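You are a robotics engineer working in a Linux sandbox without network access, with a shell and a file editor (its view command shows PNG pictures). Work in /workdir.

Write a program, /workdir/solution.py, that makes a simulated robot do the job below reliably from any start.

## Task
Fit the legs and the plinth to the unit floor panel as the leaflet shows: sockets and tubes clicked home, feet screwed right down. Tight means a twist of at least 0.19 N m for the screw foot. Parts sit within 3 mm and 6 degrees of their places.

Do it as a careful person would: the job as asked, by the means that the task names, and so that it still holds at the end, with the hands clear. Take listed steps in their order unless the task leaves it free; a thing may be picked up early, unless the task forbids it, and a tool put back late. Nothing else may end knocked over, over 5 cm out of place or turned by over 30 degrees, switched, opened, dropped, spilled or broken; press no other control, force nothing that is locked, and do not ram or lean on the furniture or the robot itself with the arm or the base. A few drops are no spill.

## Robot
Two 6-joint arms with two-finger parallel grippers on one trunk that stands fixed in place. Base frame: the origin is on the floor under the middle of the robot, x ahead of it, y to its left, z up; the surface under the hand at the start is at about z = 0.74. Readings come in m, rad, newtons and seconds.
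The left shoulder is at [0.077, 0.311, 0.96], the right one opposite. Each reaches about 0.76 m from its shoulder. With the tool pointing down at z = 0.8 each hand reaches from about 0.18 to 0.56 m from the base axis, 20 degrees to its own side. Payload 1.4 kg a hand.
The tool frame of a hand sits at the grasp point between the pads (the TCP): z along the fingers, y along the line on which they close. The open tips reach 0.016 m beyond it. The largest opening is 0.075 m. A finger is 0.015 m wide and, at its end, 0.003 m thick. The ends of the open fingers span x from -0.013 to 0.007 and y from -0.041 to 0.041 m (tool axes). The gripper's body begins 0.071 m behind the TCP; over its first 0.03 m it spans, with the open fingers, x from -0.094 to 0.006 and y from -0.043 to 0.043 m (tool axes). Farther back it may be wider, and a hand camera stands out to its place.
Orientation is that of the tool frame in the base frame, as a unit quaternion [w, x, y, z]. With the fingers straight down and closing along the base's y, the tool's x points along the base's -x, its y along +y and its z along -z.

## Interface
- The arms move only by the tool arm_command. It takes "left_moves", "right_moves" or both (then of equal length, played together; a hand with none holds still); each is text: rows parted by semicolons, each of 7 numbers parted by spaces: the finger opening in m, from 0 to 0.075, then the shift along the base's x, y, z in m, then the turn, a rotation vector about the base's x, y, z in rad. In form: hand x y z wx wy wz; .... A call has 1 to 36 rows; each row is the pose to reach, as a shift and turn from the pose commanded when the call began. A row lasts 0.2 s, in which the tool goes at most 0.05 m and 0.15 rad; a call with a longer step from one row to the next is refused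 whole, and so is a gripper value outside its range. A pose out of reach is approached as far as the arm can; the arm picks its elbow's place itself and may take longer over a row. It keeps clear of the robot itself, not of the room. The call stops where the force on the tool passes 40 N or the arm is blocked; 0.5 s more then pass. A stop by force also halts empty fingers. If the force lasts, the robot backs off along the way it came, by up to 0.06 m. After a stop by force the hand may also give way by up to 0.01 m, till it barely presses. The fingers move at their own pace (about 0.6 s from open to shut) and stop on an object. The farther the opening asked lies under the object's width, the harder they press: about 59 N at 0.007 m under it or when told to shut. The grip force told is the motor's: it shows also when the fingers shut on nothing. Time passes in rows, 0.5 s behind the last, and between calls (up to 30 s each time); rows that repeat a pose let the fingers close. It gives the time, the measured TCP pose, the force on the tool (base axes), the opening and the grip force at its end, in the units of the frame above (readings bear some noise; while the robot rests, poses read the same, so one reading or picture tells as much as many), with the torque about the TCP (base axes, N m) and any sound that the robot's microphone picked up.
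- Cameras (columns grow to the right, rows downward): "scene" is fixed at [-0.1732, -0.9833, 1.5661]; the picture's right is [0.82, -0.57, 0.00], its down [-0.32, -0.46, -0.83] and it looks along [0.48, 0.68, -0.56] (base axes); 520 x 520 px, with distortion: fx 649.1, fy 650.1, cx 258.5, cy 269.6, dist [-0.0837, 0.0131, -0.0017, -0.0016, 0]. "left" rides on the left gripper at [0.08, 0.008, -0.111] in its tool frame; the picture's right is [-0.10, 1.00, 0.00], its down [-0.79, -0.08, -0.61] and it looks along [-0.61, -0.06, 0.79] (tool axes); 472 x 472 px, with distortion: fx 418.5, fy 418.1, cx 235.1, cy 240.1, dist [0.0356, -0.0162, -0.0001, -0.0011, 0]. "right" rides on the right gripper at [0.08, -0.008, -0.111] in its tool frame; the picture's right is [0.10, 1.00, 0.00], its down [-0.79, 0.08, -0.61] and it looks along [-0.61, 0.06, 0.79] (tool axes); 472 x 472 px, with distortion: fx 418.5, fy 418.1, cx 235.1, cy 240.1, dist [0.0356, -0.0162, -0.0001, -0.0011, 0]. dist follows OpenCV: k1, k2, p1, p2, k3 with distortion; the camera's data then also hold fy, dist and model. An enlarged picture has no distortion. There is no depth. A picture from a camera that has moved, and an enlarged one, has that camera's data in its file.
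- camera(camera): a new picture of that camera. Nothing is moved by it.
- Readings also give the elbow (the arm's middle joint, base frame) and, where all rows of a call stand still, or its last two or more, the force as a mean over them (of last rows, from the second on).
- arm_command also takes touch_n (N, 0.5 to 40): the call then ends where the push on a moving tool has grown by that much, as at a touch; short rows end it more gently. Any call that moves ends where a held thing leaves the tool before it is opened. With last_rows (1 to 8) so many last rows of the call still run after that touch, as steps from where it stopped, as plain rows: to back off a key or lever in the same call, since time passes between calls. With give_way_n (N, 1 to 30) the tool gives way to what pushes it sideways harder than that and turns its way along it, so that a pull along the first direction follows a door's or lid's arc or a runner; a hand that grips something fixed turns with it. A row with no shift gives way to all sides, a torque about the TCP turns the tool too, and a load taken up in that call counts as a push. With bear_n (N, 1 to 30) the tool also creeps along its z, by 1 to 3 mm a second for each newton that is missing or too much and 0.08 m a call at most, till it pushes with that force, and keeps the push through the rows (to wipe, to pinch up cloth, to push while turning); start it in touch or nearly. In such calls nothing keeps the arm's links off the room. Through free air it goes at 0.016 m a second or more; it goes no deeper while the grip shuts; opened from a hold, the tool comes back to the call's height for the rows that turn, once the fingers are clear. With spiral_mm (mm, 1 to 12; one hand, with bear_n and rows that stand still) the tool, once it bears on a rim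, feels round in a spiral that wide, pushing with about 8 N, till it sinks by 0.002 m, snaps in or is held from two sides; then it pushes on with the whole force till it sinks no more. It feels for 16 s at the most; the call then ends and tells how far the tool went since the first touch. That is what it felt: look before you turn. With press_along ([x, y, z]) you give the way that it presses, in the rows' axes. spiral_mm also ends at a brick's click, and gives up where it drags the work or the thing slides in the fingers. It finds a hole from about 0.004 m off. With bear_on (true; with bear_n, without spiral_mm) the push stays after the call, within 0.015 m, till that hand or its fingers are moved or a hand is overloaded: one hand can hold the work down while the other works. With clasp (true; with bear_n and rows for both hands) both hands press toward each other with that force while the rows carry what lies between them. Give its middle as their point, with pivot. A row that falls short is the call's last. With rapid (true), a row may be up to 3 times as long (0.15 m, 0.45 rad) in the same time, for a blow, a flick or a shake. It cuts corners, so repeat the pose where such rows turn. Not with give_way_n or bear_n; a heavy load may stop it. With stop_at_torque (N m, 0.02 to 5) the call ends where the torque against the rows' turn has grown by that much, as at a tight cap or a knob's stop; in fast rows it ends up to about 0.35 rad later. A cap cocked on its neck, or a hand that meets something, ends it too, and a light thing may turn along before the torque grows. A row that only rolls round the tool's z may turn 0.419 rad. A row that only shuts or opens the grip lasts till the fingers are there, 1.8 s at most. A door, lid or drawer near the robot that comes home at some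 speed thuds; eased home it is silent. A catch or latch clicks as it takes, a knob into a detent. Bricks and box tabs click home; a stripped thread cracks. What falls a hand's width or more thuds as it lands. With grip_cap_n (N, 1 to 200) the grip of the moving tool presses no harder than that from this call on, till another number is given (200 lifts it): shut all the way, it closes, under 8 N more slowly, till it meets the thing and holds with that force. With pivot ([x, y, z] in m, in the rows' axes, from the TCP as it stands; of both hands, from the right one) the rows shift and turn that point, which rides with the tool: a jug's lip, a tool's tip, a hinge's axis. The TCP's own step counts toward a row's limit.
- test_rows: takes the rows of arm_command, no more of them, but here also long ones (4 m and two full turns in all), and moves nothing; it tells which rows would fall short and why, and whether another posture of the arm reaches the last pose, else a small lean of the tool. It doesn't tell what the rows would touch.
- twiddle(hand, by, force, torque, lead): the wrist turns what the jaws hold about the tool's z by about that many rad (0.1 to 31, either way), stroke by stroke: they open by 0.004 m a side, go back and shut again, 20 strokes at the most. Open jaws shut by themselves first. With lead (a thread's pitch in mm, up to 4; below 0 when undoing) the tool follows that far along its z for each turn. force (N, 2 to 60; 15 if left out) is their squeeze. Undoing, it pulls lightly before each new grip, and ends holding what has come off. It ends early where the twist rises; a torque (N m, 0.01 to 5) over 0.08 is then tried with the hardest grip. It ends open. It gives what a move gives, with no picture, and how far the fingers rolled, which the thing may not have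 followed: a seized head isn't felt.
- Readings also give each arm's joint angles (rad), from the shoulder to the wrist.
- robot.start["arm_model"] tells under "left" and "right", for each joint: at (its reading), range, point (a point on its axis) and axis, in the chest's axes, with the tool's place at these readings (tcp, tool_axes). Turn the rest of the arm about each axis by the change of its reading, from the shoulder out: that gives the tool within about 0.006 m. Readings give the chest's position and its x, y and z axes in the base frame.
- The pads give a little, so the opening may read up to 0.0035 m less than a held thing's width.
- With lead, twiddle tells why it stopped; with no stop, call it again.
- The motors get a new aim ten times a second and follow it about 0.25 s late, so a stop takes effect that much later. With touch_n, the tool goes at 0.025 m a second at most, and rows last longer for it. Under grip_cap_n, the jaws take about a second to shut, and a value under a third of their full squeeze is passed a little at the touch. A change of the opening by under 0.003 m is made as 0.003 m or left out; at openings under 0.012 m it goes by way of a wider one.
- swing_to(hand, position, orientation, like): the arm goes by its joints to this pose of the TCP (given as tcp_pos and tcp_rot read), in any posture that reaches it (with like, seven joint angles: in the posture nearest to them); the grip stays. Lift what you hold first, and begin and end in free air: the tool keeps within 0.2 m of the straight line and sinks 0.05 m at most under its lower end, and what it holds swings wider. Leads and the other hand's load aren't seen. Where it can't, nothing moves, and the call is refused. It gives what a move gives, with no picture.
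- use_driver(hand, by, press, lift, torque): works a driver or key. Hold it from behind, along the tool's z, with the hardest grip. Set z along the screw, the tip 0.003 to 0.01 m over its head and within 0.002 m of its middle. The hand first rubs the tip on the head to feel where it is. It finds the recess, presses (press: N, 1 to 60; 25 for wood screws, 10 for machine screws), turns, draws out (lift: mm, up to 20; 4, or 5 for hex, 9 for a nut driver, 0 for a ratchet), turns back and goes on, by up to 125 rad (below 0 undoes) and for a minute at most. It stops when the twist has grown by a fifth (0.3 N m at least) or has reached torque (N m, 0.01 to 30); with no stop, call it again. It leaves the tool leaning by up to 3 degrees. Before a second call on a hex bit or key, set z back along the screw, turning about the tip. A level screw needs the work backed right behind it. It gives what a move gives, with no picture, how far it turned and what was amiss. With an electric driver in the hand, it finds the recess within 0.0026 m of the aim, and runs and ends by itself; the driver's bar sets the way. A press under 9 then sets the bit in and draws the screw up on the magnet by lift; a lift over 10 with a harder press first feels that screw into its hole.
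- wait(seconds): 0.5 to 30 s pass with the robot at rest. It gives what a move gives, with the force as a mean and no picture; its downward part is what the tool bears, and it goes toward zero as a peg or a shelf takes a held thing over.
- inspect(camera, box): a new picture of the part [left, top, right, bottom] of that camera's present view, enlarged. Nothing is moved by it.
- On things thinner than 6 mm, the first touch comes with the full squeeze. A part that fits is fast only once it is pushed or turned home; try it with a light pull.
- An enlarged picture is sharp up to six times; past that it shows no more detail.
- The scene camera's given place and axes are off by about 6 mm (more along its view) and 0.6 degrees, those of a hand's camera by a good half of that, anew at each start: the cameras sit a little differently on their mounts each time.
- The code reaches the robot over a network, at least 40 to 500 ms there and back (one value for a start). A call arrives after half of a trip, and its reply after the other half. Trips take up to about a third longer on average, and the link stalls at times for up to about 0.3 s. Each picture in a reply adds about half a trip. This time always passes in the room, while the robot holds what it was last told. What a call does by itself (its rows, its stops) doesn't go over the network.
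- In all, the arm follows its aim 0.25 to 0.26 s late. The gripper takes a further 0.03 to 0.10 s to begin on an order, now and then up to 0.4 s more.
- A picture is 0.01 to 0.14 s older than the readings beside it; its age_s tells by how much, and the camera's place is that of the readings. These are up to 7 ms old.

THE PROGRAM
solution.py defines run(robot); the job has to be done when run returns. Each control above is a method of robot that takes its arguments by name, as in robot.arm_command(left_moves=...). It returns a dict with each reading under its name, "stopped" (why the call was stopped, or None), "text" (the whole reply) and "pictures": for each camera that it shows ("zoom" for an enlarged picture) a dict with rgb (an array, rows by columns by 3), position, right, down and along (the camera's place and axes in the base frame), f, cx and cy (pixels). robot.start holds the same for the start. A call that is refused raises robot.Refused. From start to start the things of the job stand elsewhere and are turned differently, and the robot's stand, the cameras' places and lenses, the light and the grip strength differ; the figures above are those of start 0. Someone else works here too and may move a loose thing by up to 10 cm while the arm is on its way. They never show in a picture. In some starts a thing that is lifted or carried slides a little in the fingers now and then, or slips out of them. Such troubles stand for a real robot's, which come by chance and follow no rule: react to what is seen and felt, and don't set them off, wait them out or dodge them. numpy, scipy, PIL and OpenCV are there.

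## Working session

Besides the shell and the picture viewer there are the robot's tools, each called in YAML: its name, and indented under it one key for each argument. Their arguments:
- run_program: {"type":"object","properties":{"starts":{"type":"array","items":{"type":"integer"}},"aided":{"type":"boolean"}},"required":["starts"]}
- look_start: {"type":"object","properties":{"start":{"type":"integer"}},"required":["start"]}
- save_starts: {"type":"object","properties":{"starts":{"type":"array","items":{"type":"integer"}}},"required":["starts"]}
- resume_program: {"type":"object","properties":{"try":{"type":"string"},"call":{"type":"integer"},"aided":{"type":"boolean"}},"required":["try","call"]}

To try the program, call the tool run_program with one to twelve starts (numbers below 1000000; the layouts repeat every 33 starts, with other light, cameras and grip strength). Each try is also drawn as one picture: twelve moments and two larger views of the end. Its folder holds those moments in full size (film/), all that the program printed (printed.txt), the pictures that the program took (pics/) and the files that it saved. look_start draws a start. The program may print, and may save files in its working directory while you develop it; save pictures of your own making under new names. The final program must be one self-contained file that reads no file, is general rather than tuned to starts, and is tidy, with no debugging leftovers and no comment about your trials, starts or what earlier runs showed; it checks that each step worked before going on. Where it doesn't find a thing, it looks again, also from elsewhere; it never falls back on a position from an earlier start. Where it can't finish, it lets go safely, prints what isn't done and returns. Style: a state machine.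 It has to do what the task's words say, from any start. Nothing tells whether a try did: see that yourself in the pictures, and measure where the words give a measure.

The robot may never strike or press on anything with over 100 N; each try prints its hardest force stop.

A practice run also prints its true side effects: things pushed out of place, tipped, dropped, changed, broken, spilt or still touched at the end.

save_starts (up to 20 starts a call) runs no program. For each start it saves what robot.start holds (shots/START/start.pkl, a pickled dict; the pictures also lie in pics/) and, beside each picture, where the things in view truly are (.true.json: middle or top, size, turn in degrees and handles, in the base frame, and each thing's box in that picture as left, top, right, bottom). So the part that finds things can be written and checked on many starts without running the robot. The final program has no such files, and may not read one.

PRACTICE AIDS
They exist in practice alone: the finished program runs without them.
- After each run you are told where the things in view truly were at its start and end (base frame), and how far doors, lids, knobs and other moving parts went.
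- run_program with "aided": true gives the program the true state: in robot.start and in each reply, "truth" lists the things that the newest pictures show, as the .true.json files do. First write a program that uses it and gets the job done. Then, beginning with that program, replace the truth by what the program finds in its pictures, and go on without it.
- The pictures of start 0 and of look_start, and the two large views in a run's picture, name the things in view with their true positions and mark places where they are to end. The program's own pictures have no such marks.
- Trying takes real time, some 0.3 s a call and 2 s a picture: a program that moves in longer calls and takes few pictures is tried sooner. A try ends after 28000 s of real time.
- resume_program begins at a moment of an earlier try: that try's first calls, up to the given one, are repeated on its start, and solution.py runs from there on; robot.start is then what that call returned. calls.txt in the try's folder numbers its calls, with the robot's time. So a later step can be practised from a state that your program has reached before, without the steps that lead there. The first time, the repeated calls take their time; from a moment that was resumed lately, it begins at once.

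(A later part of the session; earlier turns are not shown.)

```bash
cd /workdir; wc -l src/*; cat src/00_head* src/10_geometry* src/20_arm* src/30_things*
```

```text
    21 src/00_head.py
    83 src/10_geometry.py
   190 src/20_arm.py
    87 src/30_things.py
   271 src/40_vision.py
   170 src/45_finding.py
   117 src/50_planner.py
   139 src/55_grips.py
   176 src/60_rig.py
    81 src/65_calibration.py
   234 src/70_handling.py
    90 src/75_screwing.py
   296 src/80_plinth.py
   184 src/90_job.py
  2139 total
"""Fits the legs and the plinth to the unit floor panel, in the order of the leaflet."""
import itertools

import cv2
import numpy as np
from scipy.optimize import least_squares
from scipy.spatial.transform import Rotation

cv2.setNumThreads(1)
DEG = np.pi / 180
UP = np.array([0.0, 0.0, 1.0])
TABLE = 0.74
CHANCE = np.random.default_rng(0)


class Setback(Exception):
    """A step did not work; where: the place at which things are no longer as they were believed to be."""

    def __init__(self, why, where=None):
        super().__init__(why)
        self.where = where
# ---------------------------------------------------------------- poses (4 x 4, singly or stacked)

def shift(x=0.0, y=0.0, z=0.0):
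    pose = np.tile(np.eye(4), np.broadcast(x, y, z).shape + (1, 1))
    pose[..., 0, 3], pose[..., 1, 3], pose[..., 2, 3] = x, y, z
    return pose


def spin(axis, angle):
    i, j = {"x": (1, 2), "y": (2, 0), "z": (0, 1)}[axis]
    pose = np.tile(np.eye(4), np.shape(angle) + (1, 1))
    pose[..., i, i] = pose[..., j, j] = np.cos(angle)
    pose[..., j, i] = np.sin(angle)
    pose[..., i, j] = -np.sin(angle)
    return pose


def inverse(pose):
    return np.linalg.inv(pose)


def place(pose, points):
    return points @ np.swapaxes(pose[..., :3, :3], -1, -2) + pose[..., None, :3, 3]


def origin(pose):
    return pose[..., :3, 3]


def axis_of(pose, axis):
    return pose[..., :3, "xyz".index(axis)]


def heading(pose):
    return np.arctan2(pose[..., 1, 0], pose[..., 0, 0])


def lean_of(pose):
    return np.arccos(np.clip(pose[..., 2, 2], -1, 1))


def moved(pose, by):
    pose = pose.copy()
    pose[..., :3, 3] += by
    return pose


def twisted(pose, twist, pivot):
    """The pose turned about the pivot by twist[3:] and shifted by twist[:3]."""
    turn = Rotation.from_rotvec(twist[3:]).as_matrix()
    change = shift(*(pivot + twist[:3] - turn @ pivot))
    change[:3, :3] = turn
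    return change @ pose


def between(start, end):
    """Shift and rotation vector that lead from one pose to another."""
    turn = end[..., :3, :3] @ np.swapaxes(start[..., :3, :3], -1, -2)
    return np.concatenate([origin(end) - origin(start), Rotation.from_matrix(turn).as_rotvec()], -1)


def glide(start, end, step=0.01):
    """Poses along the straight way from start to end, without the start."""
    twist = between(start, end)
    count = int(max(norm(twist[:3]), 0.25 * norm(twist[3:])) / step) + 1
    return np.array([twisted(start, twist * k / count, origin(start)) for k in range(1, count + 1)])


def norm(vectors):
    return np.linalg.norm(vectors, axis=-1)


def wrapped(angle):
    return (angle + np.pi) % (2 * np.pi) - np.pi


def grid(*values):
    return [v.ravel() for v in np.meshgrid(*values, indexing="ij")]


def pointing(yaw, tilt):
    """Tool axes with the fingers down, tilted away from the hand camera, then turned by yaw."""
    return spin("z", yaw) @ spin("y", np.pi - np.asarray(tilt))
# ---------------------------------------------------------------- the arms

UPPER_ARM = 0.264
FOREARM = np.array([0.245, 0.06])
WRIST = 0.074
HAND = shift(0.1663, 0, -0.044) @ spin("y", np.pi / 2)
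LOWEST = np.array([-2.0, -1.0, -1.5, -1.536, -1.536, -2.059])
HIGHEST = np.array([2.0, 2.0, 1.45, 1.536, 1.536, 2.059])
STIFFNESS = np.array([80.0, 80.0, 80.0, 10.0, 10.0, 10.0])
OPEN = 0.075


class Arm:
    """Kinematics of one arm, and the gap between its readings, its commands and where it truly is.

    The links lie off the readings by an offset, by sag under their weight and by play in the gears.
    The readings trail the commands by up to a dead band; lag says how much of it (-1 to 1) is taken up, and more
    than that is a push on something. push is the force and torque that the tool is to put on what it touches.
    """

    GEAR_PLAY = np.array([0.14, 0.09, 0.03, 0.0, 0.07, 0.02]) * DEG
    LOAD_FRICTION = np.array([0, 0.11, 0.06, 0, 0, 0])

    def __init__(self, name, start):
        self.name = name
        self.side = 1 if name == "left" else -1
        self.base = np.array([0.06, 0.3 * self.side, 0.96])
        self.offset = np.zeros(6)
        self.flex = np.array([0.05, 0.05, 0.05, 1.0, 0.7, 0.7]) * DEG
        self.friction = np.array([0.38, 0.75, 0.85, 0.9, 0.72, 0.78]) * DEG
        self.lag = np.zeros(6)
        self.opening = OPEN
        self.load, self.held_width = None, 0.0
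        self.push = None
        self.note(start)
        self.given_mount = inverse(self.forward(self.read)) @ camera_pose(start["pictures"][name])
        self.mount = self.given_mount

    def note(self, reply):
        q = reply[self.name + "_joint angles"]
        self.read = np.array([-self.side * q[0], q[1], q[3] - np.pi / 2, q[4],
                              self.side * (q[5] - np.pi / 2), -self.side * q[6]])
        self.force = np.array(reply[self.name + "_force"])
        self.torque = np.array(reply[self.name + "_ft_torque"])
        self.width = reply[self.name + "_gripper_width"]

    def links(self, joints):
        """The frames behind each joint, and the tool's."""
        q = np.moveaxis(joints, -1, 0)
        steps = [shift(*self.base) @ spin("z", q[0]), shift(0.02) @ spin("y", q[1]),
                 shift(z=UPPER_ARM) @ spin("y", q[2]), shift(FOREARM[0], 0, FOREARM[1]) @ spin("y", q[3]),
                 shift(WRIST) @ spin("z", q[4]), spin("x", q[5]), HAND]
        return list(itertools.accumulate(steps, np.matmul))

    def forward(self, joints):
        return self.links(joints)[-1]

    def solve(self, tool):
        """Joint angles for tool poses, and how far (rad) they keep from all limits; below 0: out of reach."""
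        wrist = tool @ inverse(HAND)
        x, y, z = np.moveaxis(origin(wrist) - self.base, -1, 0)
        swing = np.arctan2(y, x)
        m = spin("z", -swing) @ wrist
        pitch = np.arctan2(-m[..., 2, 0], m[..., 0, 0])
        pitch = np.where(pitch < -2, pitch + 2 * np.pi, pitch)
        out, rise = np.hypot(x, y) - 0.02 - WRIST * np.cos(pitch), z + WRIST * np.sin(pitch)
        span, fore = np.hypot(out, rise), norm(FOREARM)
        at_shoulder = np.arccos(np.clip((UPPER_ARM ** 2 + span ** 2 - fore ** 2) / (2 * UPPER_ARM * span), -1, 1))
        at_wrist = np.arccos(np.clip((fore ** 2 + span ** 2 - UPPER_ARM ** 2) / (2 * fore * span), -1, 1))
        shoulder = np.pi / 2 - np.arctan2(rise, out) - at_shoulder
        slope = np.arctan2(FOREARM[1], FOREARM[0]) - np.arctan2(rise, out) + at_wrist
        joints = np.stack([swing, shoulder, slope - shoulder, pitch - slope, np.arcsin(np.clip(m[..., 1, 0], -1, 1)),
                           np.arctan2(-m[..., 1, 2], m[..., 1, 1])], -1)
        read = joints - self.offset
        room = np.minimum(read - LOWEST, HIGHEST - read).min(-1)
        room = np.minimum(room, 1.4 - np.abs(joints[..., 4]))
        return joints, np.minimum(room, 8 * (UPPER_ARM + fore - span))

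    def gravity(self, joints):
        links = self.links(joints)
        weights = [(origin(links[2]), 1.15), (origin(links[3]), 0.75), (origin(links[4]), 0.55),
                   (origin(links[5]) + 0.06 * axis_of(links[5], "x"), 0.7)]
        moments = [sum(np.sum(axis_of(links[j], axis) * np.cross(at - origin(links[j]), -9.81 * mass * UP), -1)
                       for at, mass in weights[min(max(j - 1, 0), 3):]) for j, axis in enumerate("zyyyzx")]
        return np.stack(moments, -1)

    def moments(self, joints, push):
        """The joint torques that make the tool push with a force and a torque."""
        links = self.links(joints)
        return np.stack([np.sum(axis_of(link, axis) * (np.cross(origin(links[-1]) - origin(link), push[:3]) + push[3:]), -1)
                         for link, axis in zip(links, "zyyyzx")], -1)

    def bias(self, joints):
        return self.offset + self.flex * self.gravity(joints)

    def band(self, joints):
        return self.friction * (1 + self.LOAD_FRICTION * np.abs(self.gravity(joints)))

    def slack(self, lag):
        return -self.GEAR_PLAY * np.clip(lag, -1, 1)

    def true(self, read, lag):
        strain = self.flex * STIFFNESS * self.band(read) * (lag - np.clip(lag, -1.3, 1.3))
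        return read + self.bias(read + self.offset) + self.slack(lag) - strain

    @property
    def joints(self):
        return self.true(self.read, self.lag)

    @property
    def tool(self):
        return self.forward(self.joints)

    @property
    def aim(self):
        """The command that stands."""
        return self.read + self.lag * self.band(self.read)

    @property
    def span(self):
        """How far the fingers will be apart."""
        return self.width if self.load else self.opening

    def aims(self, path):
        """Commands that take the links along a path of true joint angles, and the lag at each."""
        joints = np.vstack([self.joints, path])
        wanted = joints - self.bias(joints)
        lags = [np.clip(self.lag, -1.3, 1.3)]
        for step in np.diff(wanted, axis=0):
            lags.append(np.clip(lags[-1] + step / (0.08 * DEG), np.minimum(lags[-1], -1), np.maximum(lags[-1], 1)))
        lags = np.array(lags)
        aims = wanted - self.slack(lags) + lags * self.band(wanted)
        if self.push is not None:
            aims += (1 / STIFFNESS + self.flex) * self.moments(joints, self.push)
        aims[0] = self.aim
        return aims, lags

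    def observe(self, reply, aim, lag):
        """Takes the readings after a command, and learns the dead bands from joints that turned round."""
        before, lag_before = self.read, self.lag
        self.note(reply)
        if aim is None:
            self.lag = np.zeros(6)
            return
        went, seen = self.read - before, (aim - self.read) / self.band(self.read)
        if self.push is not None:
            self.lag = seen
            return
        dragged = (np.abs(went) > 0.3 * DEG) & (np.abs(lag) > 0.95)
        turned = dragged & (np.abs(went) > DEG) & (lag * lag_before < -0.7)
        far = min(1.0, 0.3 + np.abs(went).max() / (15 * DEG))
        self.friction = self.friction * (1 + (0.2 - 0.12 * far) * turned * np.clip((np.abs(seen) - 1) / 2, -0.3, 0.3))
        self.lag = np.clip(seen + far * dragged * (np.sign(lag) - seen), -1.3, 1.3)


def drive(robot, paths, hold=2, **options):
    """Sends arms along paths of true joint angles (of equal length) and returns the last reply."""
    plans = {arm: np.hstack(arm.aims(np.atleast_2d(path))) for arm, path in paths.items()}
    needs = []
    for arm, plan in plans.items():
        tools = arm.forward(plan[:, :6])
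        steps = between(tools[:-1], tools[1:])
        needs += [norm(steps[:, :3]) / 0.045, norm(steps[:, 3:]) / 0.135]
    counts = np.max(needs, 0).astype(int) + 1
    ticks = np.concatenate([[0]] + [k + np.arange(1, n + 1) / n for k, n in enumerate(counts)] + [[len(counts)] * hold])
    plans = {arm: np.array([np.interp(ticks, np.arange(len(plan)), column) for column in plan.T]).T
             for arm, plan in plans.items()}
    for first in range(0, len(ticks) - 1, 36):
        last = min(first + 36, len(ticks) - 1)
        moves = {}
        for arm, plan in plans.items():
            tools = arm.forward(plan[first:last + 1, :6])
            moves[arm.name + "_moves"] = as_rows(arm.opening, between(tools[0], tools[1:]))
        reply = robot.arm_command(**moves, **options)
        unknown = reply["stopped"] or "out of reach" in reply["text"] or "bear_n" in options
        for arm, plan in plans.items():
            arm.observe(reply, None if unknown else plan[last, :6], plan[last, 6:])
        if reply["stopped"]:
            break
    return reply


def as_rows(opening, twists):
    return "; ".join(" ".join(f"{value:.5f}" for value in (opening, *twist)) for twist in twists)


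def camera_pose(picture):
    pose = shift(*picture["position"])
    pose[:3, :3] = Rotation.from_matrix(np.c_[picture["right"], picture["down"], picture["along"]]).as_matrix()
    return pose
# ---------------------------------------------------------------- the things, as sets of convex pieces

class Piece:
    """A box in the frame of its thing, given in mm."""

    def __init__(self, xs, ys, zs):
        bounds = np.array([xs, ys, zs]) / 1000
        self.centre, self.half = bounds.mean(1), np.abs(bounds[:, 1] - bounds[:, 0]) / 2
        self.corners = self.skin = self.centre + self.half * list(itertools.product((-1, 1), repeat=3))

    def beyond(self, offset):
        return offset - self.half

    def distance(self, points):
        beyond = self.beyond(np.abs(points - self.centre))
        return norm(np.maximum(beyond, 0)) + np.minimum(beyond.max(-1), 0)


class Drum(Piece):
    """An upright cylinder; foot and crown say how far in and how far along its two rims are cut back."""

    def __init__(self, radius, low, high, x=0, y=0, foot=(0.6, 0.6), crown=(0.6, 0.6)):
        super().__init__((x - radius, x + radius), (y - radius, y + radius), (low, high))
        around = np.c_[np.cos(np.arange(40) * np.pi / 20), np.sin(np.arange(40) * np.pi / 20)]
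        rings = [(radius - foot[0], low), (radius, low + foot[1]), (radius, high - crown[1]), (radius - crown[0], high)]
        self.corners = np.vstack([np.c_[r * around + (x, y), np.full(40, z)] for r, z in rings]) / 1000
        self.skin = self.corners[40:120:5]

    def beyond(self, offset):
        return np.stack([norm(offset[..., :2]) - self.half[0], offset[..., 2] - self.half[2]], -1)


class Kind:
    """A sort of thing. looks: the parts of it whose outlines show in pictures; rests: the tilts at which it lies still."""

    def __init__(self, name, tone, pieces, rests=(0,), looks=None):
        self.name, self.tone, self.pieces, self.rests, self.looks = name, tone, pieces, rests, looks or [self]
        self.corners = np.vstack([piece.corners for piece in pieces])
        self.middle = (self.corners.min(0) + self.corners.max(0)) / 2
        self.radius = norm(self.corners - self.middle).max()
        self.skin = np.vstack([piece.skin for piece in pieces])

    def resting(self, x, y, floor, yaw=0.0, tilt=0.0):
        """The pose on a floor, with the middle over x, y."""
        pose = spin("z", yaw) @ spin("y", tilt) @ shift(*-self.middle)
        return moved(pose, (x, y, floor - place(pose, self.corners)[:, 2].min()))


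class Thing:
    def __init__(self, kind, pose):
        self.kind, self.pose = kind, pose
        self.seat, self.home, self.turned, self.vote = None, False, 0.0, 0.0

    @property
    def middle(self):
        return place(self.pose, self.kind.middle[None])[0]


# Panel: origin in the middle of its top, y to the plinth side. Socket: origin under the flange. Tube: origin at the
# closed end. Foot: origin at the end of the thread. Clip: origin under the ring, y to the eye. Plinth: origin in the
# middle of its face's lower edge, pins toward -y.
HOLES = np.array([(-0.105, 0.048, 0), (0.105, 0.048, 0), (-0.105, -0.075, 0), (0.105, -0.075, 0)])
HOLE_RADIUS = 0.0075
PANEL = Kind("panel", "wood", [Piece((-150, 150), (-115, 115), (-18, 0))])
HOLDER = Kind("holder", "wood", [Piece((-80, 80), (-80, 80), (-22, 0))])
SOCKET = Kind("socket", "black", [Drum(7, -12, 0), Drum(28, 0, 3.2, foot=(0, 0), crown=(0, 0)),
                                  Drum(21.1, 3, 24, crown=(1, 1))], (0, 30, 109, 180))
TUBE = Kind("tube", "black", [Drum(16, 0, 100)], (0, 90))
FOOT = Kind("foot", "black", [Drum(11.9, 0, 16, foot=(1.8, 1.8)), Drum(16, 16, 27),
                              Drum(27.2, 26.5, 40, foot=(0.2, 0.2), crown=(7, 1.6))], (0, 59, 90, 180))
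CLIP = Kind("clip", "grey", [Drum(20.8, 0, 16, foot=(0.2, 0.2), crown=(0.2, 0.2)), Piece((-5, 5), (19, 31), (0, 16)),
                             Drum(7.75, 0, 16, y=37, foot=(0.2, 0.2), crown=(0.2, 0.2))])
BRACKETS = Kind("brackets", "pale", [piece for x in (-105, 105) for piece in (
    Piece((x - 11, x + 11), (-1.5, 0), (38, 64)), Piece((x - 4.8, x + 4.8), (-14.3, 0), (41.5, 51)),
    Drum(3, 26.3, 42, x, -9.5, foot=(1.2, 1.5)))])
BOARD = Kind("board", "navy", [Piece((-150, 150), (0, 16), (0, 120))])
PLINTH = Kind("plinth", "navy", BOARD.pieces + BRACKETS.pieces, looks=[BOARD, BRACKETS])
# How high over the panel each part sits when it is home, and how far it has then gone in.
SEATS = {SOCKET: (0.0, 0.012), TUBE: (0.0048, 0.0192), CLIP: (0.024, 0.0808), FOOT: (0.0888, 0.016)}
THREAD_LENGTH, THREAD_PITCH = 0.009, 0.003
PLINTH_SEAT = shift(y=0.0945)
PLATFORM = Kind("platform", None, [Piece((-110, 165), (-425, 425), (700, 835)), Drum(35, 830, 1600, x=-70),
                                   Drum(55, 830, 1000, 60, -300), Drum(55, 830, 1000, 60, 300)])
UNSEEN = Kind("unseen things", None, [Piece((150, 1100), (-800, 800), (700, 885)), Piece((640, 1100), (-800, 800), (700, 1100))])
UNSEEN_WALL = Kind("unseen wall", None, [Piece((-400, 1100), (590, 800), (700, 1600))])
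ROOM = Kind("walls and leaflet", None, [Piece((-900, 700), (745, 900), (0, 900)), Piece((520, 700), (-900, 900), (0, 900)),
                                        Piece((295, 520), (-230, 230), (0, 80)), Piece((335, 520), (-230, 230), (0, 330))])
```

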